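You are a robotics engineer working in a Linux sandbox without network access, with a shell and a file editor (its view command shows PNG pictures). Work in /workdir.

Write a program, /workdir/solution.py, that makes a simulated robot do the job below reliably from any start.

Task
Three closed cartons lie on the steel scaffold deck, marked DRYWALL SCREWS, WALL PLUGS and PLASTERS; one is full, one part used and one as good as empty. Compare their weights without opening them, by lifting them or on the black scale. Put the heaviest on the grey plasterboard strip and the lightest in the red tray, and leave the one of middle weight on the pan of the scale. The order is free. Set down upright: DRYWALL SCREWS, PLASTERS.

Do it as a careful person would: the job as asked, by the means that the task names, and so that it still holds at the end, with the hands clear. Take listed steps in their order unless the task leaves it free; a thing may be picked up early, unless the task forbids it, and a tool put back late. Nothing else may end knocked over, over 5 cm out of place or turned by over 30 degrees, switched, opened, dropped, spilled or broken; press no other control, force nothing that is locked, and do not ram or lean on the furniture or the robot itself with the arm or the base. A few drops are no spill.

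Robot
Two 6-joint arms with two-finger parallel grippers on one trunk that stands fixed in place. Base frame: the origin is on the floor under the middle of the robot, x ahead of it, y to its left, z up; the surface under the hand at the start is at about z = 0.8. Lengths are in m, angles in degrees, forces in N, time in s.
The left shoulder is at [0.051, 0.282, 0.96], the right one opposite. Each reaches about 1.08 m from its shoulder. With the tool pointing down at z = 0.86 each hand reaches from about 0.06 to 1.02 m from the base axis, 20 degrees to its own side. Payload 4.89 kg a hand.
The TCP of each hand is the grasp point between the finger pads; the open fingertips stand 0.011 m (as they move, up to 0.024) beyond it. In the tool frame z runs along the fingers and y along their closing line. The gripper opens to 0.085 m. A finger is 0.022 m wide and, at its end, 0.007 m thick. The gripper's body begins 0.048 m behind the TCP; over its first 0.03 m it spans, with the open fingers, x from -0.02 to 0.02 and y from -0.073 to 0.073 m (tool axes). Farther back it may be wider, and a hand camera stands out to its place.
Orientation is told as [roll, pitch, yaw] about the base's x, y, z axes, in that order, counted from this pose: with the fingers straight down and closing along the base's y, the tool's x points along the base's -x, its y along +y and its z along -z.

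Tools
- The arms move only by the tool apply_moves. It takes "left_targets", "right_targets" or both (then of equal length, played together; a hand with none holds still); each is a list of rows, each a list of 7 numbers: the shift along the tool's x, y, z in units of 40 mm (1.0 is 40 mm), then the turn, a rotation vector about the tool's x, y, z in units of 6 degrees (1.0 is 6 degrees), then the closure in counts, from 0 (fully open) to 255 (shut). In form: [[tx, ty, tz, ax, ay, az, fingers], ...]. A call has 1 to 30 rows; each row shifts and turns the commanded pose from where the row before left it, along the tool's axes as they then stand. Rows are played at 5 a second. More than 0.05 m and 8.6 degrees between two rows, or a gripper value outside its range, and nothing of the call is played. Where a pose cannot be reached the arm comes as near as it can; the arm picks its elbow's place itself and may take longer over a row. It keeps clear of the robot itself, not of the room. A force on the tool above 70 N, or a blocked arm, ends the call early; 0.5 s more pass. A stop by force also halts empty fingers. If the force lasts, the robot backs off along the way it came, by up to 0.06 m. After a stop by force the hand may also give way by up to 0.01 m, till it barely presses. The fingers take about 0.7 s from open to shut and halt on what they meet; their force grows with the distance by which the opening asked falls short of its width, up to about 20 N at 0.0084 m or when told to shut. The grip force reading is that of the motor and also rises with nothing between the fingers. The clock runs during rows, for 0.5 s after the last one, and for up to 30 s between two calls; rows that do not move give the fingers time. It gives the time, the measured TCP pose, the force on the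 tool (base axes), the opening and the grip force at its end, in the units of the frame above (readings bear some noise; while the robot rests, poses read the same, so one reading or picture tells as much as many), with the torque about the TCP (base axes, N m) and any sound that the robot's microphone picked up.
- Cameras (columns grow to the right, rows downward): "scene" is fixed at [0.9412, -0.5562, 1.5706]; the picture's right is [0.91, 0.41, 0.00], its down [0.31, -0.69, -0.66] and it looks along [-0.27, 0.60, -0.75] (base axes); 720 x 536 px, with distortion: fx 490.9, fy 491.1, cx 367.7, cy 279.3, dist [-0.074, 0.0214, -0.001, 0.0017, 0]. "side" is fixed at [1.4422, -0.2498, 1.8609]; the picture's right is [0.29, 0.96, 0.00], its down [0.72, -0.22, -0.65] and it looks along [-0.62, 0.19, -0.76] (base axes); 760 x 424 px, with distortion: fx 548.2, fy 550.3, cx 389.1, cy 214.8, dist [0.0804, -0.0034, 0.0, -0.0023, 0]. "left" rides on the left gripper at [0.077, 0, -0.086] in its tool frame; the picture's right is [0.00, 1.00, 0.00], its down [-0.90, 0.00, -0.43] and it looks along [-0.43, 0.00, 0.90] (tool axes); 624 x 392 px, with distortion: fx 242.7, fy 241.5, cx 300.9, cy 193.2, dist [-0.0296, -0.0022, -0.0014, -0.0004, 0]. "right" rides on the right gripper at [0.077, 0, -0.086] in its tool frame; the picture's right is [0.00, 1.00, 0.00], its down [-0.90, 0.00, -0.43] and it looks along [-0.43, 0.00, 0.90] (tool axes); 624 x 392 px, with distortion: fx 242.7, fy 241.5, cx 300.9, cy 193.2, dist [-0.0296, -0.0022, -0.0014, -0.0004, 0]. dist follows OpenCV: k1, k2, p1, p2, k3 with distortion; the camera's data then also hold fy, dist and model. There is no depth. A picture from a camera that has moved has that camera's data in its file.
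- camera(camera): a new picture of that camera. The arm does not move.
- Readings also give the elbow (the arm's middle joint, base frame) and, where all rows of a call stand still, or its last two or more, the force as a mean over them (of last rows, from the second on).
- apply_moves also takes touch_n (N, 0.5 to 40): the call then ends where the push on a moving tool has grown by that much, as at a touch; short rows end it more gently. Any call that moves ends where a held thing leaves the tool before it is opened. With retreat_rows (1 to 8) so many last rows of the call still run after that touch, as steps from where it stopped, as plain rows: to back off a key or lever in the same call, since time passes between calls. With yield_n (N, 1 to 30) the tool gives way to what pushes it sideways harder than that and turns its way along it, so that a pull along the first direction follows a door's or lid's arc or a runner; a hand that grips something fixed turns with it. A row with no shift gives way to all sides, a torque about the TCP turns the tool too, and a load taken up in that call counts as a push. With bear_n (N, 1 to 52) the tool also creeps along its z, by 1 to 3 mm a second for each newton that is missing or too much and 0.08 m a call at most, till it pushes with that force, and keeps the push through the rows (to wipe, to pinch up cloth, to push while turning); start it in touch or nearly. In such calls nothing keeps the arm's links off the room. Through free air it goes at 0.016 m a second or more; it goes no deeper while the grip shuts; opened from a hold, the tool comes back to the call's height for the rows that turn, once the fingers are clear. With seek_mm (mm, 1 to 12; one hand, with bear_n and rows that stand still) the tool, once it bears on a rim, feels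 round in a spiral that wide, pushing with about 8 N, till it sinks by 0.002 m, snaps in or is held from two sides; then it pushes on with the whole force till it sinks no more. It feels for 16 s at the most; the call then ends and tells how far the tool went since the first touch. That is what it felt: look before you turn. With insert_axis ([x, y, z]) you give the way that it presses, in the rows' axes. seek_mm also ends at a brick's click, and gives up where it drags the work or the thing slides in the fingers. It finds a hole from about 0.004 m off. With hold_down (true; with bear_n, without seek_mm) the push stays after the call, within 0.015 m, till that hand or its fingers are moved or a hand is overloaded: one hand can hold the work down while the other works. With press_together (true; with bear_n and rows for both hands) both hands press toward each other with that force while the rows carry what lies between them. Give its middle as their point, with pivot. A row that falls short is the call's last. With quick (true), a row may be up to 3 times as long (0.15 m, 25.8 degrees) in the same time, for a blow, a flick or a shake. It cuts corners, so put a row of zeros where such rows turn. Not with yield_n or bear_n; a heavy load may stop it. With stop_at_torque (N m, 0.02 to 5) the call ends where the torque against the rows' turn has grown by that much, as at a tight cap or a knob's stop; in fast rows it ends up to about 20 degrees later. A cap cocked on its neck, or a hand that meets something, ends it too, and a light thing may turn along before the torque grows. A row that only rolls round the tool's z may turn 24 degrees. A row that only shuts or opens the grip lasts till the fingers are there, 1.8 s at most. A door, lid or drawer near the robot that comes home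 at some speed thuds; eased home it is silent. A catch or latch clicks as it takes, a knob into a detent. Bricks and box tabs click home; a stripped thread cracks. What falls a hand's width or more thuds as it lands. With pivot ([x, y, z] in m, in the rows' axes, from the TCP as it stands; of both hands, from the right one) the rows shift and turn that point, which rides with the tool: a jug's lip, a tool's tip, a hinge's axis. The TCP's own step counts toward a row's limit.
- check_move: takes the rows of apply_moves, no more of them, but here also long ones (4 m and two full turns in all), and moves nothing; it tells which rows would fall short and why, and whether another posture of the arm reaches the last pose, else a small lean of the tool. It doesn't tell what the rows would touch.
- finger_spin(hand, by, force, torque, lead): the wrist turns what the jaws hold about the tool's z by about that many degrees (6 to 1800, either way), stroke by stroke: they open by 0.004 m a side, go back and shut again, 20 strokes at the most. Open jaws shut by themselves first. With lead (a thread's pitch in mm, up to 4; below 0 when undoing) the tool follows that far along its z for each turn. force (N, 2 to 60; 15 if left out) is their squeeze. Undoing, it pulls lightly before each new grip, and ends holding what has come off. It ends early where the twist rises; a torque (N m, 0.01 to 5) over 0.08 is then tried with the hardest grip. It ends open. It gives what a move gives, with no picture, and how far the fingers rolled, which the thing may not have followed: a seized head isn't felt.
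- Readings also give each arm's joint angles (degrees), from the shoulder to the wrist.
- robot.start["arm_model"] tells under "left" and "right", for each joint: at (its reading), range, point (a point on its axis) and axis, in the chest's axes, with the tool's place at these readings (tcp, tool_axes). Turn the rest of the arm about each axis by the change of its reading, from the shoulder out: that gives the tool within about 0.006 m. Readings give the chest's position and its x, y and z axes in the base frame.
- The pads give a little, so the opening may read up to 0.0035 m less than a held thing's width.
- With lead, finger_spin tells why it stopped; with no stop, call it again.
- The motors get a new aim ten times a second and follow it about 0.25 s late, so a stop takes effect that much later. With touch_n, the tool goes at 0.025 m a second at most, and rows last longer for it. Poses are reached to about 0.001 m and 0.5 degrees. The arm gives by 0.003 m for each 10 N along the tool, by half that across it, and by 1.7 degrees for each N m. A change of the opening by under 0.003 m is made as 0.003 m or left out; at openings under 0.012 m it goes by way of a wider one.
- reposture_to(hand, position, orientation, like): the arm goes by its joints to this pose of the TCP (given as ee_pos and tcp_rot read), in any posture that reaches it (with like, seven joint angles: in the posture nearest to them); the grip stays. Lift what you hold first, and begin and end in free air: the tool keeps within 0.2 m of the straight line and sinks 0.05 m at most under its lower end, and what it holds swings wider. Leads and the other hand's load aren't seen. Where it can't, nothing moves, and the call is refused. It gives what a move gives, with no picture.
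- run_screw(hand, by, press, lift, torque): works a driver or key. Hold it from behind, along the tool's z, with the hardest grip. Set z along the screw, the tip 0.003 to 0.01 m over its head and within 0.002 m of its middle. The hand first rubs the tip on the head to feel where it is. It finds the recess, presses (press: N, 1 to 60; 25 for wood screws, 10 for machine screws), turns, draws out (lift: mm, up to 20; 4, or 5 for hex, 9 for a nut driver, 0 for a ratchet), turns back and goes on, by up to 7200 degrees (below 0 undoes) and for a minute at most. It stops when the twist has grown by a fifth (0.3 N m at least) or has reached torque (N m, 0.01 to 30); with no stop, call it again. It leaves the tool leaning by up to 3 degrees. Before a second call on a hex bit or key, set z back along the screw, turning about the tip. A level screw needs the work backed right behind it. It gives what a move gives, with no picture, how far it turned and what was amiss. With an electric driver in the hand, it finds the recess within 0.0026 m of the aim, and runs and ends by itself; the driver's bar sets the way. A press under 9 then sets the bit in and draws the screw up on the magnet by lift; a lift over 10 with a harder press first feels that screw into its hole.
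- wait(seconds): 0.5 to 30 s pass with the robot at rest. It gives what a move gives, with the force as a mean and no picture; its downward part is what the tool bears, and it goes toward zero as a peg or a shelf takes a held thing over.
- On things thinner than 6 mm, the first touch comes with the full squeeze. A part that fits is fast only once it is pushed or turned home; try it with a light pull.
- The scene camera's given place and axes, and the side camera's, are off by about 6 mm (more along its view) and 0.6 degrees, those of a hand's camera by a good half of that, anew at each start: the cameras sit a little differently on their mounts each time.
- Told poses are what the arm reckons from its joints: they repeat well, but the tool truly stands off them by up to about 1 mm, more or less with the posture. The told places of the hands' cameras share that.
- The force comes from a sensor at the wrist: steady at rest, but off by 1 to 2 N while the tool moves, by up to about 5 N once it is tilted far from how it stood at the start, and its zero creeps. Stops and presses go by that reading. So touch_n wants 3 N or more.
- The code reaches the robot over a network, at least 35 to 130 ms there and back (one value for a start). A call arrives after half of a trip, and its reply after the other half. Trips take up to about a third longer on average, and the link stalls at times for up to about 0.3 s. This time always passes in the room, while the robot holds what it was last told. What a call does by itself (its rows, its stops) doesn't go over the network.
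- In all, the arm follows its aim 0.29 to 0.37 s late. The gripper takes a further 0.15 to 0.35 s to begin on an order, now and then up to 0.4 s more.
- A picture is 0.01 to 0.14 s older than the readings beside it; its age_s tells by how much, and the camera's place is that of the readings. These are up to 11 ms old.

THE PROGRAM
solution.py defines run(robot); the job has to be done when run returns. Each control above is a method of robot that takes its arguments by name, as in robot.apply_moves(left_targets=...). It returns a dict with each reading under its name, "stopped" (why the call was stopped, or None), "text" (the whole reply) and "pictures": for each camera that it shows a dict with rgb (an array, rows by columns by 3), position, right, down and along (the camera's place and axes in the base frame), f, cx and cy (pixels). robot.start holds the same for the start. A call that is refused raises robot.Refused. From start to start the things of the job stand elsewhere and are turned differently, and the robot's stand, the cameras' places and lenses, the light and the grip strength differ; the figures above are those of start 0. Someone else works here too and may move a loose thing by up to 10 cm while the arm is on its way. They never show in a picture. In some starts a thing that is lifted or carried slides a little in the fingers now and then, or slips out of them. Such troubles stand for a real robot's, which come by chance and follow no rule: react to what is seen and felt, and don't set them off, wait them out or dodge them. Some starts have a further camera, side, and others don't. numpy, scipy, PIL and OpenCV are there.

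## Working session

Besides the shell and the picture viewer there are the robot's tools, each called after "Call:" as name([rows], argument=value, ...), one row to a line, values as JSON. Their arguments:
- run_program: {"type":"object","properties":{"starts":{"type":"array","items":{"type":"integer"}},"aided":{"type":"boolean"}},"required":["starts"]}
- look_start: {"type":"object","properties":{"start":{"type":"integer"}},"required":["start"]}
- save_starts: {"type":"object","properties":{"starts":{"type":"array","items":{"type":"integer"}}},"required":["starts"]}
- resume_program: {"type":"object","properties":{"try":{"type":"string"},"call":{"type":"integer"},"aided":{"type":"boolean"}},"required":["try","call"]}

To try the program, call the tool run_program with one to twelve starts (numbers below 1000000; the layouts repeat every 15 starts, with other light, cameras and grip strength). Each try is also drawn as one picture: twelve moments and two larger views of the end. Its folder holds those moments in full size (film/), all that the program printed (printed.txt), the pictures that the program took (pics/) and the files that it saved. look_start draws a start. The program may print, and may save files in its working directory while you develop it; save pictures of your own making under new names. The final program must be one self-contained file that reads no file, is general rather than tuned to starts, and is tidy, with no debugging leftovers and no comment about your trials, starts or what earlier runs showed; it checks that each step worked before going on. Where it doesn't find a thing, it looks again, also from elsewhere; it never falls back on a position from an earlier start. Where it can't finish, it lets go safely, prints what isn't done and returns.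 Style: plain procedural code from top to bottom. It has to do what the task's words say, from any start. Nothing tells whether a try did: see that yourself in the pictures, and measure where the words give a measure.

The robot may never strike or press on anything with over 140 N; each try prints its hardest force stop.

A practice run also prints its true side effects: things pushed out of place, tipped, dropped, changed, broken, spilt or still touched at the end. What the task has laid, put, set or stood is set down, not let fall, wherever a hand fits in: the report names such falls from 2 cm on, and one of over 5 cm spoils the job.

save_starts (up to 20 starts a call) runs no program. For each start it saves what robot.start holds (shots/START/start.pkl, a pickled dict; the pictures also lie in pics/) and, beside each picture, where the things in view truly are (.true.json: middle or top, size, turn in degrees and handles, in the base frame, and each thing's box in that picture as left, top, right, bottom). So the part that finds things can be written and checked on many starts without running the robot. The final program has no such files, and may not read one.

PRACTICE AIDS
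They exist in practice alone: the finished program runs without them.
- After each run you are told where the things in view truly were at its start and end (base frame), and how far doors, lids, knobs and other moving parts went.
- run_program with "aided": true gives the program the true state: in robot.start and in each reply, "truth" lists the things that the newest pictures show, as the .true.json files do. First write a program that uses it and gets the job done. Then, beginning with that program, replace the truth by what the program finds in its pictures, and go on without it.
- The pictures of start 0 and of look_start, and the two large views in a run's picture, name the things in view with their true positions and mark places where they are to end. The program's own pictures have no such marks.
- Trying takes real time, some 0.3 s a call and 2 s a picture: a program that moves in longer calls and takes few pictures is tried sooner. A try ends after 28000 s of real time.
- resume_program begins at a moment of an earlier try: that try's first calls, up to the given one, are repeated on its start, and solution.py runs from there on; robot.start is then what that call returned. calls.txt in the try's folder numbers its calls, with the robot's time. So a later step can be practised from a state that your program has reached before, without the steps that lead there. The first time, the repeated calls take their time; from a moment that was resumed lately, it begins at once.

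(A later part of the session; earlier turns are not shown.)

View /workdir/dev/m0.jpg

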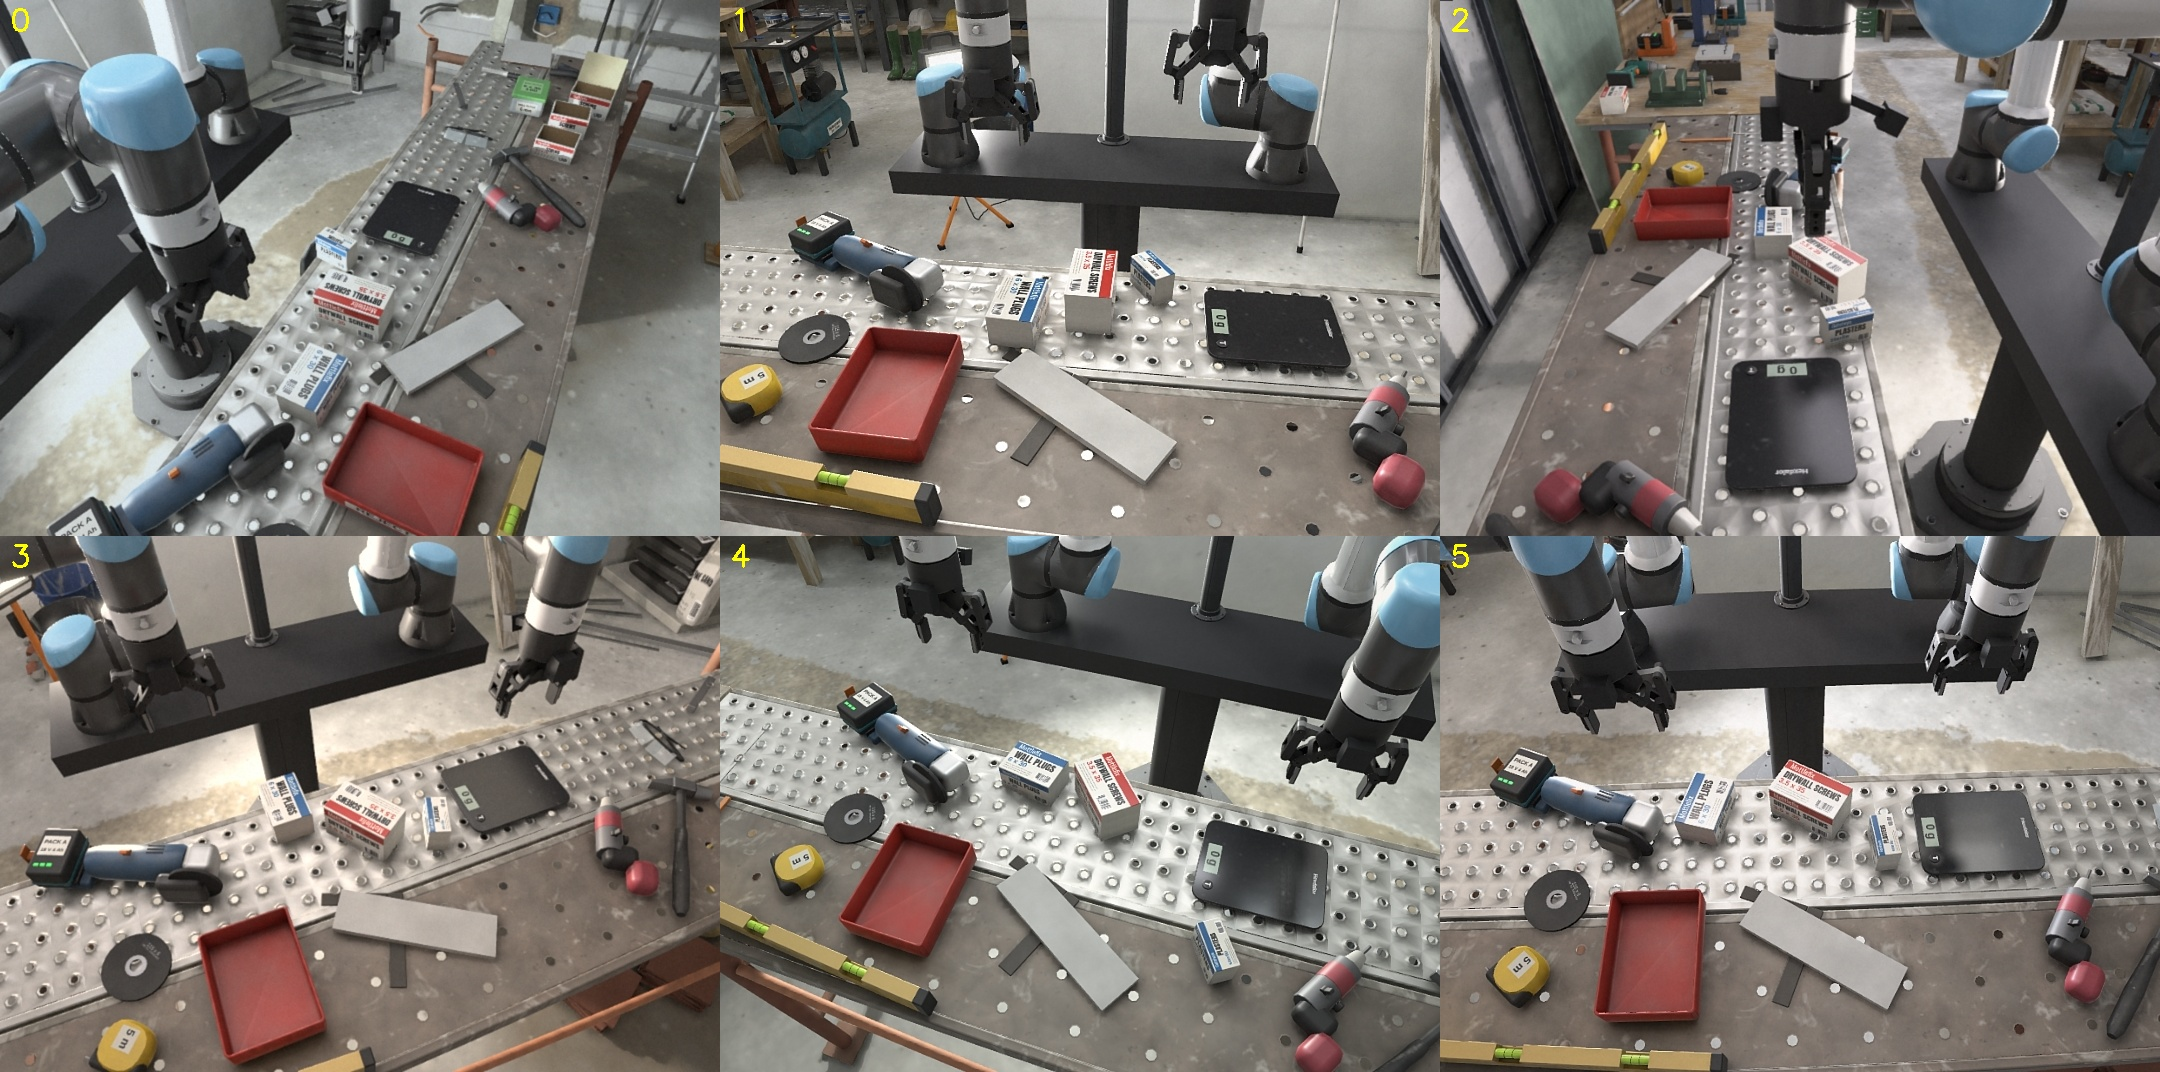

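View /workdir/dev/m1.jpg

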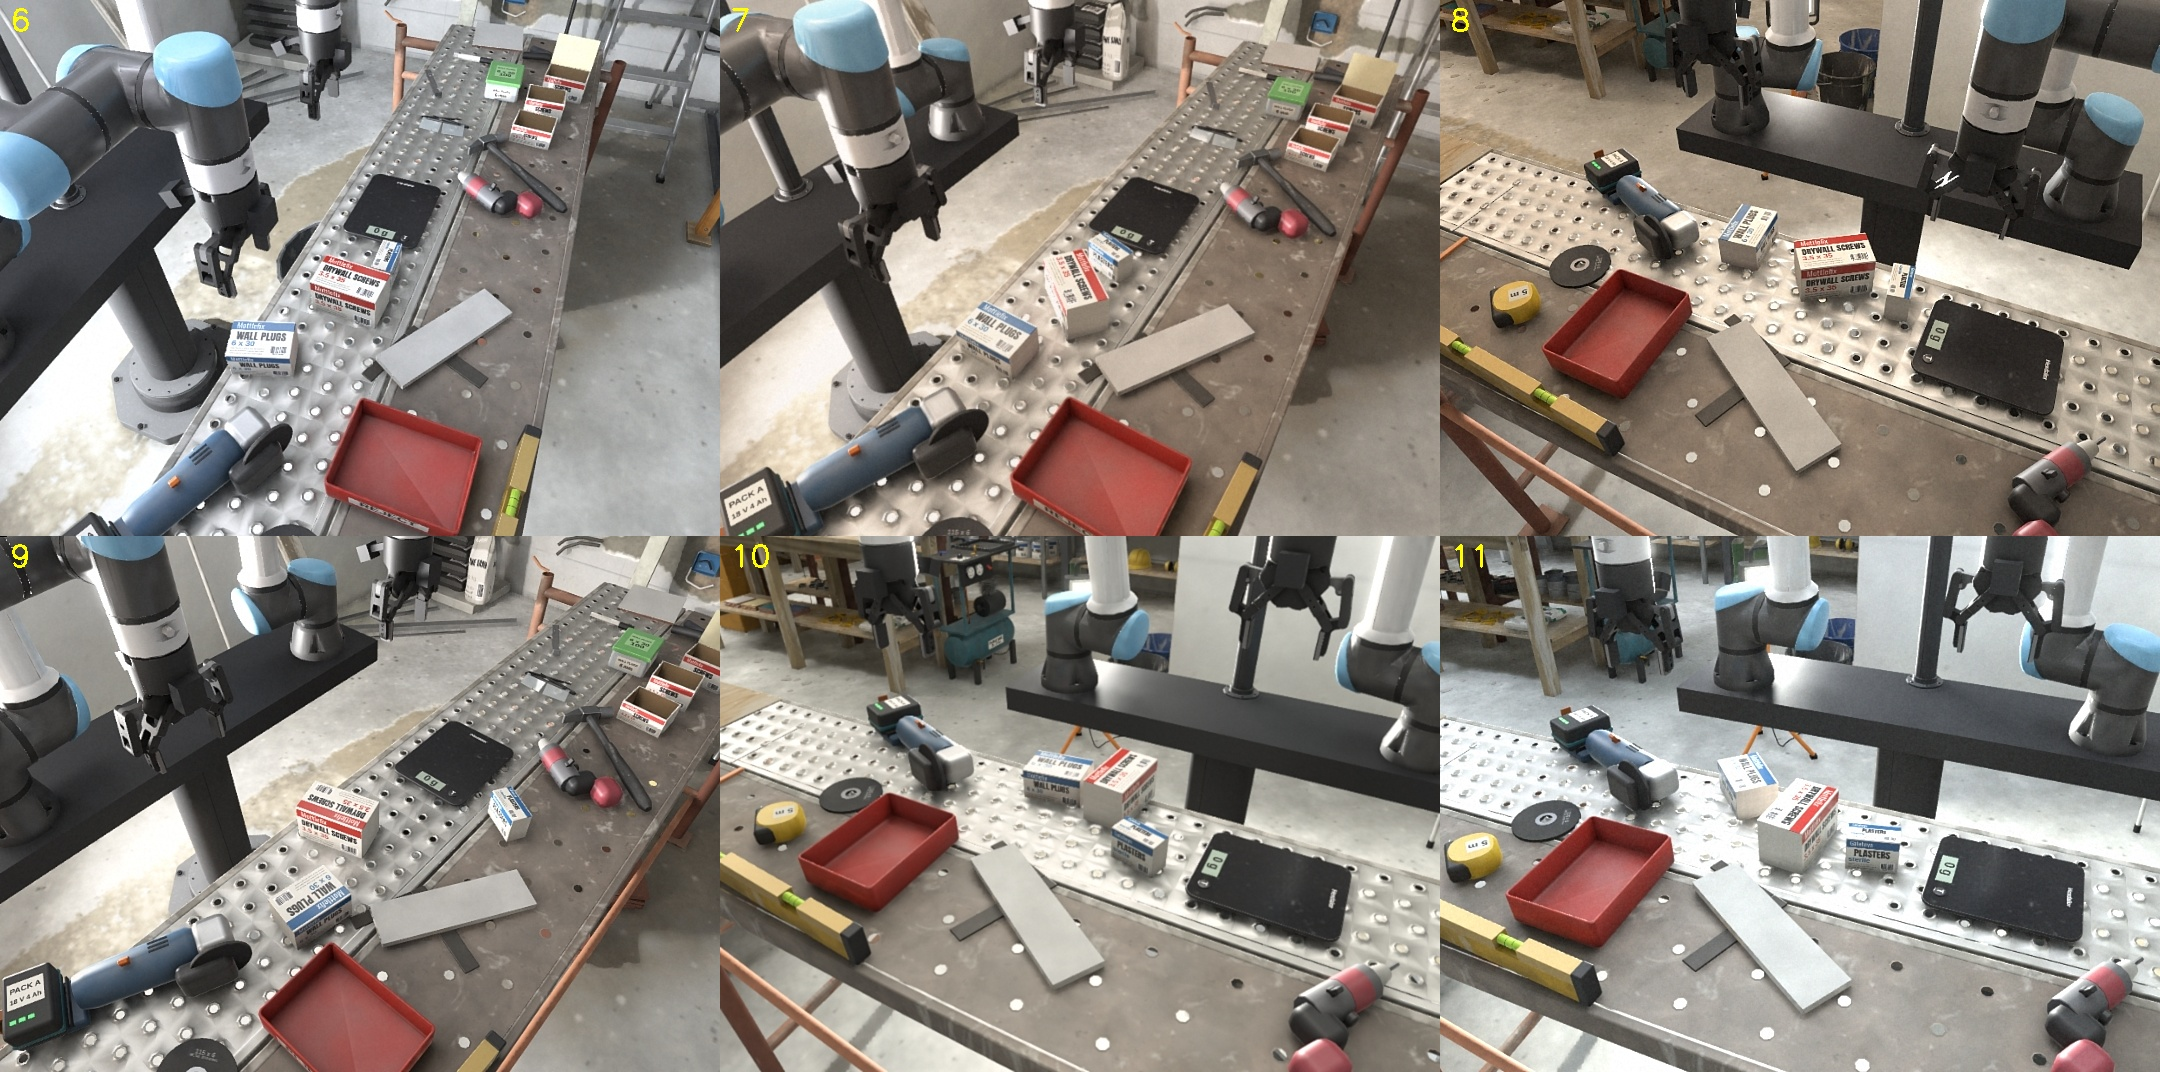

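```bash
cd /workdir; cat > solution.py <<'E'
import numpy as np, time
from scipy.spatial.transform import Rotation as Rot
R0=np.diag([-1.,1,-1])
def pose(r,h):
    return np.array(r[h+'_ee_pos']), Rot.from_euler('xyz',r[h+'_tcp_rot'],degrees=True).as_matrix()@R0
def down(yaw): return Rot.from_euler('z',yaw,degrees=True).as_matrix()@R0
def rows(p,R,p1,R1,g,step=0.03,turn=7):
    rv=Rot.from_matrix(R.T@R1).as_rotvec()
    n=max(1,int(np.ceil(max(np.linalg.norm(p1-p)/step,np.degrees(np.linalg.norm(rv))/turn))))
    out=[]
    for i in range(n):
        Ri=R@Rot.from_rotvec(rv*i/n).as_matrix()
        out.append([*(Ri.T@(p1-p)/n/0.04),*(np.degrees(rv)/n/6),g])
    return [[float(v) for v in r] for r in out]
def run(robot):
    st={'r':robot.start}
    print([k for k in robot.start]); 
    T={t['name']:t for t in robot.start['truth']} if isinstance(robot.start['truth'],list) else robot.start['truth']
    print(robot.start['truth'])
    def show(tag,h):
        r=st['r']; print(tag,r['time_s'],r[h+'_ee_pos'],r[h+'_tcp_rot'],'F',r[h+'_ft_force'],'T',r[h+'_torque'],'w',r[h+'_width'],r[h+'_grasp_force'],r['stopped'],list(r.get('pictures',{})))
    def go(h,p1,R1,g,step=0.03,**kw):
        p,R=pose(st['r'],h); rs=rows(p,R,np.array(p1),R1,g,step)
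        for i in range(0,len(rs),30):
            t=time.time()
            st['r']=robot.apply_moves(**{h+'_targets':rs[i:i+30]},**kw)
        show('go %s %.1fs'%(np.round(p1,4),time.time()-t),h)
    def wait(h,s=1.0):
        st['r']=robot.wait(seconds=s); show('wait',h)
    first=True
    for name,h in (('drywall screw box','right'),('wall plug box','right'),('plaster box','left')):
        t=T[name]; c=np.array(t['centre']); top=t['foot_top_z'][1]; w=t['size'][1]
        yaw=(t['yaw']+90)%180-90
        print('==',name,yaw)
        go(h,[c[0],c[1],1.0],down(yaw),0)
        if first: print(st['r']['text'])
        r=robot.camera(camera=h)
        if first: print(r.keys(),r['text'])
        go(h,[c[0],c[1],top+0.03],down(yaw),0)
        r=robot.camera(camera=h)
        go(h,[c[0],c[1],top-0.028],down(yaw),0,touch_n=6)
        wait(h);wait(h)
        for ask in (w+0.002,w-0.002,w-0.005,w-0.009):
            g=round(255*(1-ask/0.085))
            st['r']=robot.apply_moves(**{h+'_targets':[[0,0,0,0,0,0,g]]}); show('grip %d %.4f'%(g,ask),h)
        wait(h)
        go(h,[c[0],c[1],top-0.008],down(yaw),g,step=0.007)
        wait(h,0.5);wait(h);wait(h);wait(h,3)
        if first: print(st['r']['text'])
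        r=robot.camera(camera=h)
        go(h,[c[0],c[1],top-0.033],down(yaw),g,step=0.003,touch_n=3)
        if first: print(st['r']['text'])
        wait(h)
        st['r']=robot.apply_moves(**{h+'_targets':[[0,0,0,0,0,0,0]]}); show('open',h)
        wait(h)
        go(h,[c[0],c[1],1.0],down(yaw),0)
        wait(h)
        if first:
            print(robot.check_move(right_targets=[[0,30,0,0,0,0,0]]))
        if name=='wall plug box': go(h,[0.55,-0.35,1.05],down(0),0)
        first=False
E
```

```text
(no output)
```

Call:
run_program(starts=[0], aided=true)

```text
start 0: the program ran to its end; ended at 117 s after 74 calls; force stops 0; side effects: none; picture: runs/002_start0/film.png
truly, at the start (base frame, m): drywall screw box middle [0.676, -0.043, 0.84], turned -178.0 degrees; plasterboard strip middle [0.873, -0.022, 0.81], turned -122.0 degrees; plaster box middle [0.571, 0.085, 0.83], turned 172.0 degrees; reject tray middle [0.88, -0.29, 0.825], turned 0.0 degrees; wall plug box middle [0.686, -0.217, 0.83], turned -90.0 degrees; bench scale pan top [0.67, 0.288, 0.818], turned 0.0 degrees; grinder wheel middle [0.685, -0.348, 0.851], turned to -0.0 degrees (shut 0.0, open 360.0); angle grinder switch middle [0.594, -0.448, 0.877], turned to -0.0 degrees (shut 0.0, open 60.0); angle grinder middle [0.596, -0.467, 0.836], turned 67.0 degrees; bench scale middle [0.67, 0.27, 0.809], turned 0.0 degrees; bench scale tare button middle [0.725, 0.184, 0.819], slid to -0.0 (shut 0.0, open 0.002); grinding disc middle [0.772, -0.477, 0.803], turned 30.0 degrees; battery pack middle [0.536, -0.573, 0.845], turned 67.0 degrees; pack A catch middle [0.516, -0.622, 0.844], turned to -0.0 degrees (shut 0.0, open 28.0); cordless screwdriver chuck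 middle [0.796, 0.428, 0.824], turned to -0.0 degrees (shut 0.0, open 360.0); screwdriver direction switch middle [0.868, 0.381, 0.855], turned to -0.0 degrees (shut 0.0, open 60.0)
truly, at the end (base frame, m): drywall screw box middle [0.676, -0.043, 0.84], turned -178.0 degrees; plasterboard strip middle [0.873, -0.022, 0.81], turned -122.0 degrees; plaster box middle [0.571, 0.085, 0.83], turned 172.0 degrees; reject tray middle [0.88, -0.29, 0.825], turned 0.0 degrees; wall plug box middle [0.686, -0.216, 0.83], turned -90.0 degrees; bench scale pan top [0.67, 0.288, 0.818], turned 0.0 degrees; angle grinder switch middle [0.594, -0.448, 0.877], turned to -0.0 degrees (shut 0.0, open 60.0); angle grinder middle [0.596, -0.467, 0.836], turned 67.0 degrees; grinder wheel middle [0.685, -0.348, 0.851], turned to -0.0 degrees (shut 0.0, open 360.0); bench scale tare button middle [0.725, 0.184, 0.819], slid to -0.0 (shut 0.0, open 0.002); bench scale middle [0.67, 0.27, 0.809], turned 0.0 degrees; battery pack middle [0.536, -0.573, 0.845], turned 67.0 degrees; pack A catch middle [0.516, -0.622, 0.844], turned to -0.0 degrees (shut 0.0, open 28.0); grinding disc middle [0.772, -0.477, 0.803], turned 30.0 degrees; steel square middle [0.86, -0.114, 0.802], turned -22.0 degrees; screwdriver direction switch middle [0.868, 0.381, 0.855], turned to -0.0 degrees (shut 0.0, open 60.0)
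truly, parts that move: grinder wheel turns from 0 (shut) to 360 (open) degrees: -0 at the start, -0 to -0 on the way, -0 at the end; angle grinder switch turns from 0 (shut) to 60 (open) degrees: -0 at the start, -0 to -0 on the way, -0 at the end; bench scale tare button slides from 0 (shut) to 2 (open) mm: -0 at the start, -0 to -0 on the way, -0 at the end; pack A catch turns from 0 (shut) to 28 (open) degrees: -0 at the start, -0 to -0 on the way, -0 at the end; cordless screwdriver chuck turns from 0 (shut) to 360 (open) degrees: -0 at the start, -0 to -0 on the way, -0 at the end; screwdriver direction switch turns from 0 (shut) to 60 (open) degrees: -0 at the start, -0 to -0 on the way, -0 at the end
0.01] w 0.0853 0.1 None []
go [0.571 0.085 0.832] 10.8s 86.2 [0.5709, 0.0849, 0.8318] [0.3, 0.0, -8.1] F [0.1, 0.2, 0.3] T [-0.04, 0.01, 0.01] w 0.0853 0.0 None []
wait 87.9 [0.5708, 0.0849, 0.832] [0.3, -0.1, -8.1] F [0.3, 0.4, 0.5] T [-0.08, 0.02, 0.02] w 0.0853 0.0 None []
wait 89.5 [0.5708, 0.0849, 0.832] [0.3, -0.1, -8.1] F [0.1, 0.4, 0.8] T [-0.07, 0.01, 0.01] w 0.0853 0.1 None []
grip 129 0.0420 91.3 [0.5715, 0.0851, 0.8323] [0.2, 0.1, -8.2] F [0.3, 0.4, 0.1] T [-0.07, 0.02, 0.0] w 0.0416 0.1 None []
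grip 141 0.0380 92.8 [0.5715, 0.0851, 0.8324] [0.2, 0.1, -8.2] F [-0.1, 0.7, 0.4] T [-0.12, -0.05, 0.0] w 0.0397 3.0 None []
grip 150 0.0350 93.9 [0.5715, 0.0851, 0.8324] [0.2, 0.1, -8.2] F [0.2, 0.6, 0.1] T [-0.09, 0.01, 0.0] w 0.0397 8.5 None []
grip 162 0.0310 95.2 [0.5715, 0.0851, 0.8325] [0.2, 0.1, -8.2] F [0.2, 0.2, 0.3] T [-0.05, -0.01, 0.0] w 0.0393 18.7 None []
wait 96.8 [0.5715, 0.0851, 0.8325] [0.2, 0.0, -8.2] F [-0.5, 0.4, 1.2] T [-0.05, 0.05, -0.02] w 0.0393 20.1 None []
go [0.571 0.085 0.852] 3.9s 98.1 [0.5702, 0.0849, 0.8521] [0.2, 0.0, -7.6] F [0.5, 0.5, -0.4] T [-0.08, 0.09, -0.02] w 0.0393 19.0 None []
wait 99.2 [0.5702, 0.0849, 0.852] [0.2, 0.0, -7.7] F [0.6, -0.1, -0.4] T [0.0, 0.1, -0.02] w 0.0393 19.0 None []
wait 100.9 [0.5702, 0.0849, 0.852] [0.2, 0.0, -7.7] F [0.5, 0.4, -0.2] T [-0.07, 0.08, -0.02] w 0.0393 19.4 None []
wait 102.5 [0.5702, 0.0849, 0.852] [0.2, 0.0, -7.7] F [0.1, 0.4, -0.3] T [-0.07, 0.02, -0.02] w 0.0393 19.3 None []
wait 106.1 [0.5702, 0.0849, 0.852] [0.2, 0.0, -7.7] F [0.2, 0.1, -0.3] T [-0.03, 0.04, -0.02] w 0.0393 19.0 None []
go [0.571 0.085 0.827] 10.6s 108.7 [0.5713, 0.0852, 0.8326] [-0.5, 0.1, -8.2] F [0.7, 0.0, 0.7] T [-0.03, 0.07, -0.01] w 0.0393 19.0 stopped in row 9 (left hand): the force on the tool changed by as much as was asked; the commanded pose now lies on the row's line, as far along as the tool got []
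wait 110.3 [0.5714, 0.0852, 0.8326] [-0.5, 0.1, -8.2] F [0.4, -0.1, 0.7] T [0.02, 0.05, 0.0] w 0.0393 18.7 None []
open 112.0 [0.5714, 0.0852, 0.8326] [-0.5, 0.1, -8.2] F [0.7, 0.2, 0.8] T [-0.04, 0.08, -0.01] w 0.0853 0.0 None []
wait 113.6 [0.5713, 0.0852, 0.8326] [-0.5, 0.1, -8.2] F [0.4, -0.2, 0.7] T [0.02, 0.04, 0.0] w 0.0853 0.0 None []
go [0.571 0.085 1.   ] 5.2s 115.5 [0.5705, 0.0844, 1.0001] [0.1, 0.0, -7.6] F [-0.3, 0.4, -0.3] T [-0.09, -0.05, -0.02] w 0.0853 0.1 None []
wait 117.2 [0.5706, 0.0844, 1.0] [0.1, 0.0, -7.7] F [-0.1, 0.3, -0.2] T [-0.07, -0.01, -0.02] w 0.0853 0.0 None []
```

```bash
cd /workdir; ls runs/002_start0 runs/002_start0/*/; cut -c1-330 runs/002_start0/printed.txt | head -150
```

```text
runs/002_start0:
calls.txt
film
film.png
pics
printed.txt
solution.py

runs/002_start0/film/:
00_0s.png
01_13s.png
02_27s.png
03_32s.png
04_42s.png
05_54s.png
06_65s.png
07_76s.png
08_88s.png
09_94s.png
10_106s.png
11_117s.png

runs/002_start0/pics/:
000_left.json
000_left.png
000_right.json
000_right.png
000_scene.json
000_scene.png
000_side.json
000_side.png
002_right.json
002_right.png
004_right.json
004_right.png
022_right.json
022_right.png
033_right.json
033_right.png
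036_right.json
036_right.png
054_right.json
054_right.png
066_left.json
066_left.png
068_left.json
068_left.png
086_left.json
086_left.png
['stopped', 'text', 'time_s', 'left_ee_pos', 'left_tcp_rot', 'left_ft_force', 'left_torque', 'left_width', 'left_grasp_force', 'left_joint angles', 'left_elbow', 'right_ee_pos', 'right_tcp_rot', 'right_ft_force', 'right_torque', 'right_width', 'right_grasp_force', 'right_joint angles', 'right_elbow', 'chest position', 'chest axe
[{'name': 'drywall screw box', 'centre': [0.676, -0.043, 0.84], 'size': [0.13, 0.075, 0.08], 'yaw': -178.0, 'tilt': 0, 'foot_top_z': [0.8, 0.88]}, {'name': 'plasterboard strip', 'centre': [0.873, -0.022, 0.81], 'size': [0.27, 0.075, 0.012], 'yaw': -122.0, 'tilt': 1, 'foot_top_z': [0.8, 0.82]}, {'name': 'plaster box', 'centre': [
== drywall screw box 2.0
go [ 0.676 -0.043  1.   ] 6.5s 2.7 [0.6761, -0.0429, 1.0] [-0.2, 0.2, 1.9] F [-0.5, -0.1, -0.1] T [0.04, -0.09, 0.01] w 0.0853 0.2 None []
time_s: 2.7
left_ee_pos: [0.565, 0.2527, 1.1331]
left_tcp_rot: [0.0, 0.0, 0.0]
left_ft_force: [0.1, 0.2, 0.8]
left_torque: [-0.03, 0.0, -0.03]
left_width: 0.0853
left_grasp_force: 0.1
left_joint angles: [3.7, 3.1, 0.0, 88.3, 91.4, 90.0, 3.7]
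left_elbow: [0.0819, 0.4121, 1.384]
right_ee_pos: [0.6761, -0.0429, 1.0]
right_tcp_rot: [-0.2, 0.2, 1.9]
right_ft_force: [-0.5, -0.1, -0.1]
right_torque: [0.04, -0.09, 0.01]
right_width: 0.0853
right_grasp_force: 0.2
right_joint angles: [20.8, 32.2, 0.0, 69.1, 101.1, 90.1, 18.9]
right_elbow: [0.2689, -0.333, 1.3191]
right joints allow a turn about the tool's z of: [150.0, -190.0]
chest position: [0.0, -0.0001, 0.9601]
chest axes: [[1.0, 0.0001, 0.0001], [-0.0001, 1.0, 0.0001], [-0.0001, -0.0001, 1.0]]
dict_keys(['stopped', 'text', 'taken', 'truth', 'pictures']) taken
go [ 0.676 -0.043  0.91 ] 4.3s 4.4 [0.676, -0.0428, 0.9102] [0.1, -0.2, 1.9] F [-0.4, 0.2, 0.5] T [0.0, -0.06, 0.01] w 0.0853 0.1 None []
go [ 0.676 -0.043  0.852] 5.9s 7.5 [0.6762, -0.0428, 0.8518] [0.1, -0.2, 1.9] F [-0.5, -0.4, 0.7] T [0.06, -0.07, 0.03] w 0.0853 0.1 None []
wait 9.1 [0.6762, -0.0429, 0.8518] [0.1, -0.2, 1.9] F [-0.9, 0.0, 0.4] T [0.02, -0.11, 0.03] w 0.0853 0.1 None []
wait 10.8 [0.6762, -0.0429, 0.8518] [0.1, -0.2, 1.9] F [-0.7, 0.1, 0.6] T [0.0, -0.1, 0.03] w 0.0853 0.1 None []
grip 24 0.0770 11.9 [0.6762, -0.0429, 0.8518] [0.1, -0.2, 2.4] F [-0.7, 0.0, 0.7] T [0.02, -0.1, 0.03] w 0.0773 0.2 None []
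grip 36 0.0730 13.4 [0.6762, -0.043, 0.8518] [0.1, -0.2, 2.3] F [-0.3, -0.9, 0.8] T [0.08, -0.01, -0.03] w 0.0748 3.4 None []
grip 45 0.0700 14.7 [0.6762, -0.043, 0.8518] [0.1, -0.2, 2.3] F [-1.0, -0.5, 1.0] T [-0.14, -0.05, -0.05] w 0.0743 8.5 None []
grip 57 0.0660 15.8 [0.6762, -0.0431, 0.8518] [0.1, -0.2, 2.3] F [0.4, 1.8, 0.1] T [-0.18, 0.03, 0.04] w 0.0739 19.0 None []
wait 17.4 [0.6761, -0.0431, 0.8517] [0.1, -0.2, 2.3] F [-0.3, 1.9, 0.1] T [-0.13, 0.0, 0.0] w 0.0739 19.1 None []
go [ 0.676 -0.043  0.872] 3.8s 18.7 [0.676, -0.0434, 0.8716] [-0.2, 0.4, 1.8] F [-0.6, 0.0, -11.3] T [0.0, -0.11, 0.01] w 0.0739 18.2 None []
wait 19.8 [0.6761, -0.0434, 0.8718] [-0.1, 0.3, 1.8] F [-0.3, 0.1, -11.1] T [-0.01, -0.05, 0.0] w 0.0739 18.8 None []
wait 21.4 [0.6761, -0.0434, 0.8718] [-0.1, 0.3, 1.8] F [-0.4, 0.0, -11.1] T [0.0, -0.07, 0.0] w 0.0739 18.1 None []
wait 23.1 [0.6761, -0.0434, 0.8718] [-0.2, 0.3, 1.8] F [-0.5, 0.0, -11.2] T [0.0, -0.09, 0.0] w 0.0739 18.4 None []
wait 26.7 [0.6761, -0.0434, 0.8718] [-0.1, 0.3, 1.8] F [-0.4, -0.1, -11.2] T [0.02, -0.07, 0.01] w 0.0739 18.4 None []
time_s: 26.7
left_ee_pos: [0.5654, 0.2526, 1.1329]
left_tcp_rot: [0.0, 0.0, 0.0]
left_ft_force: [0.1, 0.1, 0.1]
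left_mean force: [-0.13, 0.11, 0.12]
left_torque: [-0.02, 0.0, 0.0]
left_width: 0.0853
left_grasp_force: 0.0
left_joint angles: [3.7, 3.1, 0.0, 88.3, 91.4, 90.0, 3.7]
left_elbow: [0.0819, 0.4121, 1.384]
right_ee_pos: [0.6761, -0.0434, 0.8718]
right_tcp_rot: [-0.1, 0.3, 1.8]
right_ft_force: [-0.4, -0.1, -11.2]
right_mean force: [-0.42, -0.09, -11.1]
right_torque: [0.02, -0.07, 0.01]
right_width: 0.0739
right_grasp_force: 18.4
right_joint angles: [20.8, 38.1, 0.0, 79.1, 116.9, 90.0, 18.9]
right_elbow: [0.303, -0.32, 1.2941]
chest position: [0.0003, -0.0001, 0.9601]
chest axes: [[1.0, 0.0, -0.0002], [0.0, 1.0, 0.0], [0.0002, 0.0, 1.0]]
go [ 0.676 -0.043  0.847] 13.1s 29.3 [0.6766, -0.0426, 0.8518] [0.0, -0.1, 1.8] F [-0.3, -0.5, -9.3] T [0.08, -0.14, 0.02] w 0.0739 18.6 stopped in row 9 (right hand): the force on the tool changed by as much as was asked; the commanded pose now lies on the row's line, as far along as the tool got []
time_s: 29.3
left_ee_pos: [0.5654, 0.2526, 1.1329]
left_tcp_rot: [0.0, 0.0, 0.0]
left_ft_force: [-0.4, 0.1, 0.1]
left_torque: [-0.03, -0.07, 0.0]
left_width: 0.0853
left_grasp_force: 0.0
left_joint angles: [3.7, 3.1, 0.0, 88.3, 91.4, 90.0, 3.7]
left_elbow: [0.0819, 0.4121, 1.384]
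right_ee_pos: [0.6766, -0.0426, 0.8518]
right_tcp_rot: [0.0, -0.1, 1.8]
right_ft_force: [-0.3, -0.5, -9.3]
right_torque: [0.08, -0.14, 0.02]
right_width: 0.0739
right_grasp_force: 18.6
right_joint angles: [20.8, 39.4, 0.0, 80.4, 119.9, 90.0, 19.0]
right_elbow: [0.309, -0.3178, 1.2888]
right joints allow a turn about the tool's z of: [150.0, -190.0]
chest position: [0.0003, -0.0001, 0.9601]
chest axes: [[1.0, 0.0, -0.0002], [0.0, 1.0, 0.0], [0.0002, 0.0, 1.0]]
stopped in row 9 (right hand): the force on the tool changed by as much as was asked; the commanded pose now lies on the row's line, as far along as the tool got
wait 30.9 [0.6766, -0.0426, 0.8518] [0.0, -0.1, 1.9] F [-0.4, -0.3, -9.3] T [0.01, -0.11, 0.05] w 0.0739 18.6 None []
open 32.2 [0.6763, -0.0428, 0.8521] [0.0, -0.1, 1.8] F [-0.2, -0.3, 0.4] T [0.06, -0.03, 0.03] w 0.0853 0.1 None []
wait 33.9 [0.6762, -0.0428, 0.852] [0.0, -0.1, 1.9] F [0.2, -0.4, 0.2] T [0.07, 0.02, 0.03] w 0.0853 0.1 None []
go [ 0.676 -0.043  1.   ] 4.5s 35.6 [0.6759, -0.0428, 1.0004] [0.0, -0.1, 1.8] F [-0.4, 0.0, -0.4] T [0.0, -0.06, 0.01] w 0.0853 0.1 None []
wait 37.2 [0.6759, -0.0427, 1.0003] [0.0, -0.1, 1.9] F [-0.2, 0.0, -0.2] T [0.01, -0.03, 0.01] w 0.0853 0.0 None []
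{'stopped': None, 'text': 'right hand would fall short: row 1 (row 1: the arm would meet the other arm; short by 0.949 m and 0.0 degrees; no clear posture reaches the last pose from here)', 'right hand would fall short': 'row 1 (row 1: the arm would meet the other arm; short by 0.949 m and 0.0 degrees; no clear posture reaches t
== wall plug box -90.0
go [ 0.686 -0.217  1.   ] 8.8s 40.8 [0.688, -0.2177, 0.9995] [-0.2, 0.3, -89.7] F [-0.4, -0.1, 0.0] T [0.03, -0.03, 0.0] w 0.0853 0.0 None []
go [ 0.686 -0.217  0.89 ] 5.4s 42.5 [0.6849, -0.2168, 0.8899] [0.0, -0.2, -90.1] F [-0.6, -0.3, 0.2] T [0.05, -0.06, 0.01] w 0.0853 0.1 None []
go [ 0.686 -0.217  0.832] 10.1s 45.6 [0.6862, -0.2179, 0.8322] [0.0, -0.2, -90.1] F [-0.3, -0.3, 0.4] T [0.06, -0.03, 0.02] w 0.0853 0.0 None []
wait 47.2 [0.6863, -0.2179, 0.8323] [0.0, -0.2, -90.1] F [-0.3, -0.2, -0.1] T [0.04, -0.04, 0.02] w 0.0853 0.1 None []
wait 48.8 [0.6863, -0.2179, 0.8323] [0.0, -0.2, -90.1] F [-0.2, -0.4, 0.2] T [0.07, -0.02, 0.02] w 0.0853 0.0 None []
grip 24 0.0770 50.2 [0.6863, -0.2179, 0.8323] [0.0, -0.2, -90.1] F [-0.4, -0.4, 0.6] T [0.06, -0.04, 0.02] w 0.0773 0.0 None []
grip 36 0.0730 51.3 [0.6862, -0.2179, 0.8324] [0.0, -0.2, -90.1] F [-1.0, -0.6, 0.5] T [0.11, -0.14, -0.02] w 0.0748 2.9 None []
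grip 45 0.0700 52.6 [0.6861, -0.2179, 0.8324] [0.0, -0.2, -90.1] F [0.1, -0.5, 0.4] T [0.17, -0.2, 0.04] w 0.0743 9.0 None []
grip 57 0.0660 53.9 [0.6867, -0.2176, 0.8326] [-0.1, -0.2, -90.1] F [-2.4, -0.6, 1.8] T [0.06, -0.16, 0.01] w 0.0739 18.9 None []
wait 55.6 [0.6866, -0.2175, 0.8326] [-0.1, -0.2, -90.1] F [0.2, -0.6, 0.6] T [0.19, 0.07, 0.04] w 0.0739 19.1 None []
go [ 0.686 -0.217  0.852] 5.3s 56.9 [0.6857, -0.2167, 0.8519] [-0.2, 0.3, -89.6] F [-0.4, -0.3, -4.8] T [0.05, -0.06, -0.01] w 0.0739 18.6 None []
wait 58.0 [0.6858, -0.2168, 0.8518] [-0.2, 0.2, -89.6] F [-0.1, -0.5, -4.9] T [0.07, -0.02, -0.01] w 0.0739 18.5 None []
wait 59.7 [0.6858, -0.2168, 0.8518] [-0.2, 0.2, -89.6] F [-0.3, -0.3, -4.8] T [0.04, -0.04, -0.01] w 0.0739 18.6 None []
wait 61.3 [0.6858, -0.2168, 0.8518] [-0.2, 0.2, -89.6] F [-0.1, -0.7, -5.0] T [0.1, -0.01, -0.02] w 0.0739 18.1 None []
wait 64.9 [0.6858, -0.2168, 0.8518] [-0.2, 0.3, -89.6] F [-0.4, -0.6, -5.0] T [0.08, -0.06, -0.01] w 0.0739 18.5 None []
go [ 0.686 -0.217  0.827] 10.5s 67.5 [0.6861, -0.2172, 0.8329] [0.4, 0.0, -90.1] F [0.1, -1.1, -4.7] T [0.15, 0.02, 0.03] w 0.0739 18.7 stopped in row 9 (right hand): the force on the tool changed by as much as was asked; the commanded pose now lies on the row's line, as far along as the tool got []
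wait 69.1 [0.6861, -0.2172, 0.8331] [0.4, 0.0, -90.1] F [-0.2, -0.8, -4.7] T [0.12, -0.03, 0.03] w 0.0739 18.8 None []
open 70.4 [0.6861, -0.2172, 0.8332] [0.4, 0.0, -90.1] F [-0.2, -1.1, 0.3] T [0.15, -0.02, 0.04] w 0.0853 0.1 None []
wait 72.1 [0.6861, -0.2172, 0.8331] [0.4, 0.0, -90.1] F [-0.1, -0.6, 0.3] T [0.09, -0.02, 0.04] w 0.0853 0.1 None []
go [ 0.686 -0.217  1.   ] 3.5s 74.0 [0.6859, -0.2167, 0.9996] [-0.4, 0.1, -90.1] F [-0.4, -0.6, -0.3] T [0.09, -0.04, 0.0] w 0.0853 0.1 None []
wait 75.6 [0.6861, -0.2166, 0.9994] [-0.4, 0.1, -90.1] F [-0.1, -0.5, -0.1] T [0.08, -0.01, 0.0] w 0.0853 0.1 None []
go [ 0.55 -0.35  1.05] 10.0s 79.0 [0.5494, -0.3507, 1.0496] [0.0, 0.0, 0.2] F [0.0, -0.2, -0.1] T [0.04, 0.02, 0.0] w 0.0853 0.0 None []
== plaster box -8.0
go [0.571 0.085 1.   ] 8.1s 81.4 [0.5705, 0.0853, 0.9997] [0.0, 0.2, -7.9] F [-0.1, 1.0, 0.5] T [-0.15, -0.02, -0.01] w 0.0853 0.0 None []
go [0.571 0.085 0.89 ] 5.1s 83.1 [0.5714, 0.0847, 0.8901] [-0.1, -0.3, -8.1] F [0.8, -0.1, 0.6] T [0.0, 0.1, 0.01] w 0.0853 0.1 None []
go [0.571 0.085 0.832] 10.8s 86.2 [0.5709, 0.0849, 0.8318] [0.3, 0.0, -8.1] F [0.1, 0.2, 0.3] T [-0.04, 0.01, 0.01] w 0.0853 0.0 None []
wait 87.9 [0.5708, 0.0849, 0.832] [0.3, -0.1, -8.1] F [0.3, 0.4, 0.5] T [-0.08, 0.02, 0.02] w 0.0853 0.0 None []
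wait 89.5 [0.5708, 0.0849, 0.832] [0.3, -0.1, -8.1] F [0.1, 0.4, 0.8] T [-0.07, 0.01, 0.01] w 0.0853 0.1 None []
grip 129 0.0420 91.3 [0.5715, 0.0851, 0.8323] [0.2, 0.1, -8.2] F [0.3, 0.4, 0.1] T [-0.07, 0.02, 0.0] w 0.0416 0.1 None []
grip 141 0.0380 92.8 [0.5715, 0.0851, 0.8324] [0.2, 0.1, -8.2] F [-0.1, 0.7, 0.4] T [-0.12, -0.05, 0.0] w 0.0397 3.0 None []
grip 150 0.0350 93.9 [0.5715, 0.0851, 0.8324] [0.2, 0.1, -8.2] F [0.2, 0.6, 0.1] T [-0.09, 0.01, 0.0] w 0.0397 8.5 None []
grip 162 0.0310 95.2 [0.5715, 0.0851, 0.8325] [0.2, 0.1, -8.2] F [0.2, 0.2, 0.3] T [-0.05, -0.01, 0.0] w 0.0393 18.7 None []
wait 96.8 [0.5715, 0.0851, 0.8325] [0.2, 0.0, -8.2] F [-0.5, 0.4, 1.2] T [-0.05, 0.05, -0.02] w 0.0393 20.1 None []
go [0.571 0.085 0.852] 3.9s 98.1 [0.5702, 0.0849, 0.8521] [0.2, 0.0, -7.6] F [0.5, 0.5, -0.4] T [-0.08, 0.09, -0.02] w 0.0393 19.0 None []
wait 99.2 [0.5702, 0.0849, 0.852] [0.2, 0.0, -7.7] F [0.6, -0.1, -0.4] T [0.0, 0.1, -0.02] w 0.0393 19.0 None []
wait 100.9 [0.5702, 0.0849, 0.852] [0.2, 0.0, -7.7] F [0.5, 0.4, -0.2] T [-0.07, 0.08, -0.02] w 0.0393 19.4 None []
wait 102.5 [0.5702, 0.0849, 0.852] [0.2, 0.0, -7.7] F [0.1, 0.4, -0.3] T [-0.07, 0.02, -0.02] w 0.0393 19.3 None []
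wait 106.1 [0.5702, 0.0849, 0.852] [0.2, 0.0, -7.7] F [0.2, 0.1, -0.3] T [-0.03, 0.04, -0.02] w 0.0393 19.0 None []
go [0.571 0.085 0.827] 10.6s 108.7 [0.5713, 0.0852, 0.8326] [-0.5, 0.1, -8.2] F [0.7, 0.0, 0.7] T [-0.03, 0.07, -0.01] w 0.0393 19.0 stopped in row 9 (left hand): the force on the tool changed by as much as was asked; the commanded pose now lies on the row's line, as far along as the tool got []
wait 110.3 [0.5714, 0.0852, 0.8326] [-0.5, 0.1, -8.2] F [0.4, -0.1, 0.7] T [0.02, 0.05, 0.0] w 0.0393 18.7 None []
open 112.0 [0.5714, 0.0852, 0.8326] [-0.5, 0.1, -8.2] F [0.7, 0.2, 0.8] T [-0.04, 0.08, -0.01] w 0.0853 0.0 None []
wait 113.6 [0.5713, 0.0852, 0.8326] [-0.5, 0.1, -8.2] F [0.4, -0.2, 0.7] T [0.02, 0.04, 0.0] w 0.0853 0.0 None []
go [0.571 0.085 1.   ] 5.2s 115.5 [0.5705, 0.0844, 1.0001] [0.1, 0.0, -7.6] F [-0.3, 0.4, -0.3] T [-0.09, -0.05, -0.02] w 0.0853 0.1 None []
wait 117.2 [0.5706, 0.0844, 1.0] [0.1, 0.0, -7.7] F [-0.1, 0.3, -0.2] T [-0.07, -0.01, -0.02] w 0.0853 0.0 None []
```

View /workdir/runs/002_start0/film.png

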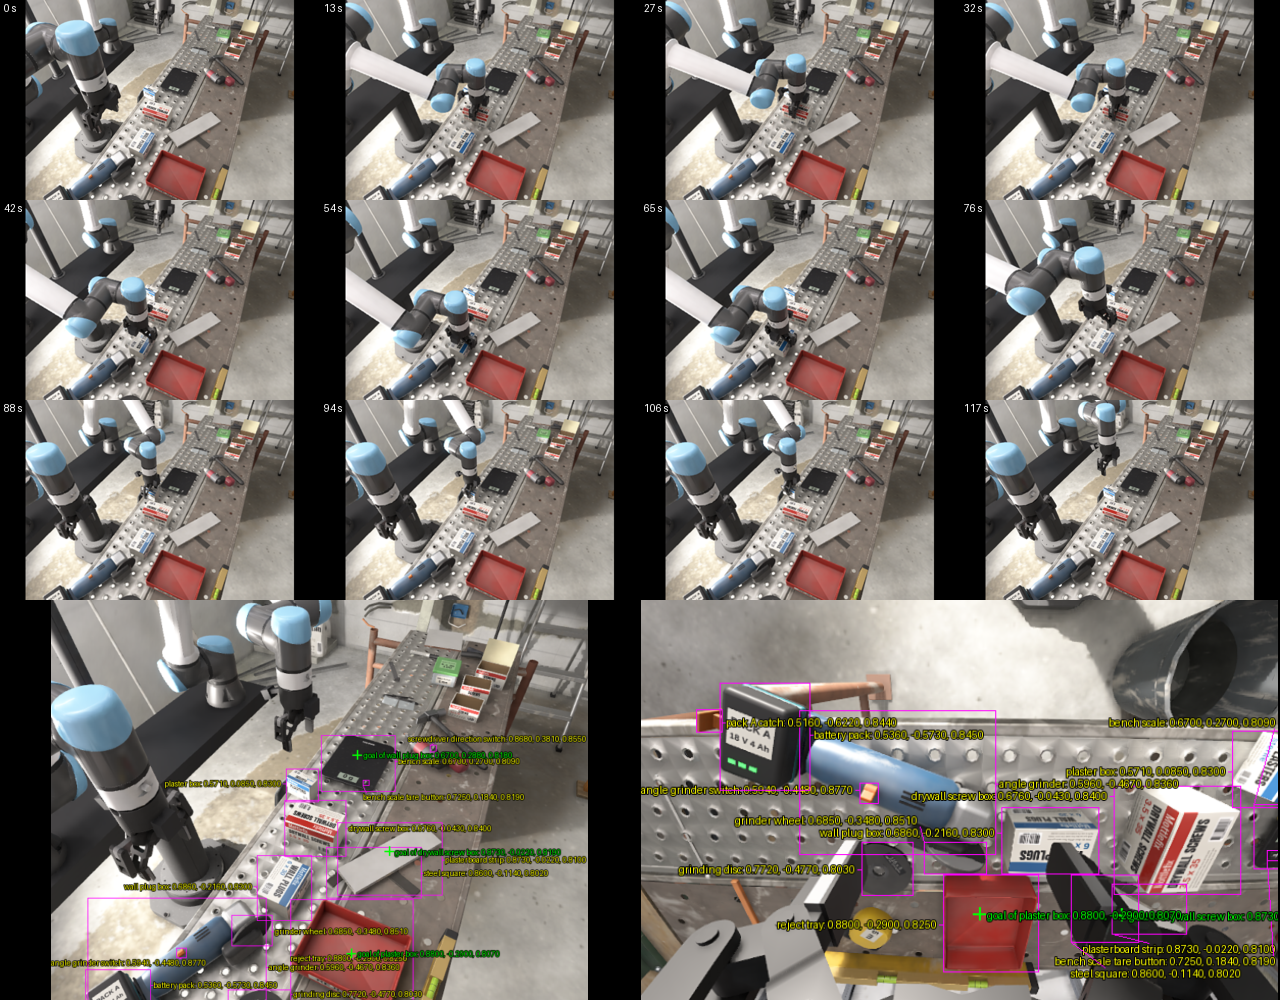

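```bash
cd /workdir/runs/002_start0; python3 -c "
import cv2,glob,numpy as np
fs=sorted(glob.glob('pics/*.png'))[4:]
ims=[cv2.imread(f) for f in fs]
cv2.imwrite('/workdir/dev/a.jpg',np.vstack([np.hstack(ims[i:i+3]) for i in (0,3,6)]))
"; cat pics/002_right.json; echo; head -20 calls.txt; grep -n "would fall" printed.txt
```

```text
{"position": [0.5997, -0.0434, 1.0866], "right": [-0.0343, 0.9994, -0.0009], "down": [0.904, 0.0314, 0.4265], "along": [0.4262, 0.0139, -0.9045], "f": 242.7, "cx": 300.9, "cy": 193.2, "fy": 241.5, "dist": [-0.0296, -0.0022, -0.0014, -0.0004, 0], "model": "radial", "age_s": 0.034}
1 2.7 s apply_moves
2 2.8 s camera
3 4.4 s apply_moves
4 4.5 s camera
5 7.5 s apply_moves
6 9.1 s wait
7 10.8 s wait
8 11.9 s apply_moves
9 13.4 s apply_moves
10 14.7 s apply_moves
11 15.8 s apply_moves
12 17.4 s wait
13 18.7 s apply_moves
14 19.8 s wait
15 21.4 s wait
16 23.1 s wait
17 26.7 s wait
18 26.8 s camera
19 29.3 s apply_moves
20 30.9 s wait
88:{'stopped': None, 'text': 'right hand would fall short: row 1 (row 1: the arm would meet the other arm; short by 0.949 m and 0.0 degrees; no clear posture reaches the last pose from here)', 'right hand would fall short': 'row 1 (row 1: the arm would meet the other arm; short by 0.949 m and 0.0 degrees; no clear posture reaches the last pose from here)', 'truth': [{'name': 'drywall screw box', 'centre': [0.676, -0.043, 0.84], 'size': [0.13, 0.075, 0.08], 'yaw': -178.0, 'tilt': 0, 'foot_top_z': [0.8, 0.88]}, {'name': 'plasterboard strip', 'centre': [0.873, -0.022, 0.81], 'size': [0.27, 0.075, 0.012], 'yaw': -122.0, 'tilt': 1, 'foot_top_z': [0.8, 0.82]}, {'name': 'plaster box', 'centre': [0.571, 0.085, 0.83], 'size': [0.08, 0.04, 0.06], 'yaw': 172.0, 'tilt': 0, 'foot_top_z': [0.8, 0.86]}, {'name': 'reject tray', 'centre':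 [0.88, -0.29, 0.825], 'size': [0.2, 0.15, 0.05], 'yaw': 0.0, 'tilt': 0, 'foot_top_z': [0.8, 0.85]}, {'name': 'wall plug box', 'centre': [0.686, -0.217, 0.83], 'size': [0.11, 0.075, 0.06], 'yaw': -90.0, 'tilt': 0, 'foot_top_z': [0.8, 0.86]}, {'name': 'bench scale pan', 'top': [0.67, 0.288, 0.818], 'size': [0.146, 0.14], 'yaw': 0.0}, {'name': 'steel square', 'centre': [0.86, -0.114, 0.802], 'size': [0.17, 0.144, 0.004], 'yaw': -22.0, 'tilt': 0, 'foot_top_z': [0.8, 0.804]}, {'name': 'bench scale tare button', 'centre': [0.725, 0.184, 0.819], 'handles': [[0.725, 0.184, 0.821]], 'moves': 'slides', 'axis': [0.0, 0.0, -1.0], 'now': -0.0, 'shut_open': [0.0, 0.002]}, {'name': 'bench scale', 'centre': [0.67, 0.27, 0.809], 'size': [0.17, 0.22, 0.018], 'yaw': 0.0, 'tilt': 0, 'foot_top_z': [0.8, 0.818]}, {'name': 'grinder wheel', 'centre': [0.685, -0.348, 0.851], 'moves': 'turns', 'axis': [0.92, -0.4, 0.0], 'pivot': [0.685, -0.348, 0.851], 'now': -0.0, 'shut_open': [0.0, 360.0]}, {'name': 'angle grinder', 'centre': [0.596, -0.467, 0.836], 'size': [0.344, 0.106, 0.072], 'yaw': 67.0, 'tilt': 0, 'foot_top_z': [0.799, 0.872]}, {'name': 'cordless screwdriver chuck', 'centre': [0.796, 0.428, 0.824], 'moves': 'turns', 'axis': [-0.81, 0.58, 0.0], 'pivot': [0.807, 0.42, 0.824], 'now': -0.0, 'shut_open': [0.0, 360.0]}, {'name': 'screwdriver direction switch', 'centre': [0.868, 0.381, 0.855], 'handles': [[0.87, 0.383, 0.859]], 'moves': 'turns', 'axis': [0.81, -0.58, 0.0], 'pivot': [0.866, 0.378, 0.848], 'now': -0.0, 'shut_open': [0.0, 60.0]}, {'name': 'angle grinder switch', 'centre': [0.594, -0.448, 0.877], 'handles': [[0.597, -0.449, 0.881]], 'moves': 'turns', 'axis': [-0.4, -0.92, 0.0], 'pivot': [0.591, -0.447, 0.87], 'now': -0.0, 'shut_open': [0.0, 60.0]}], 'pictures': {}}
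```

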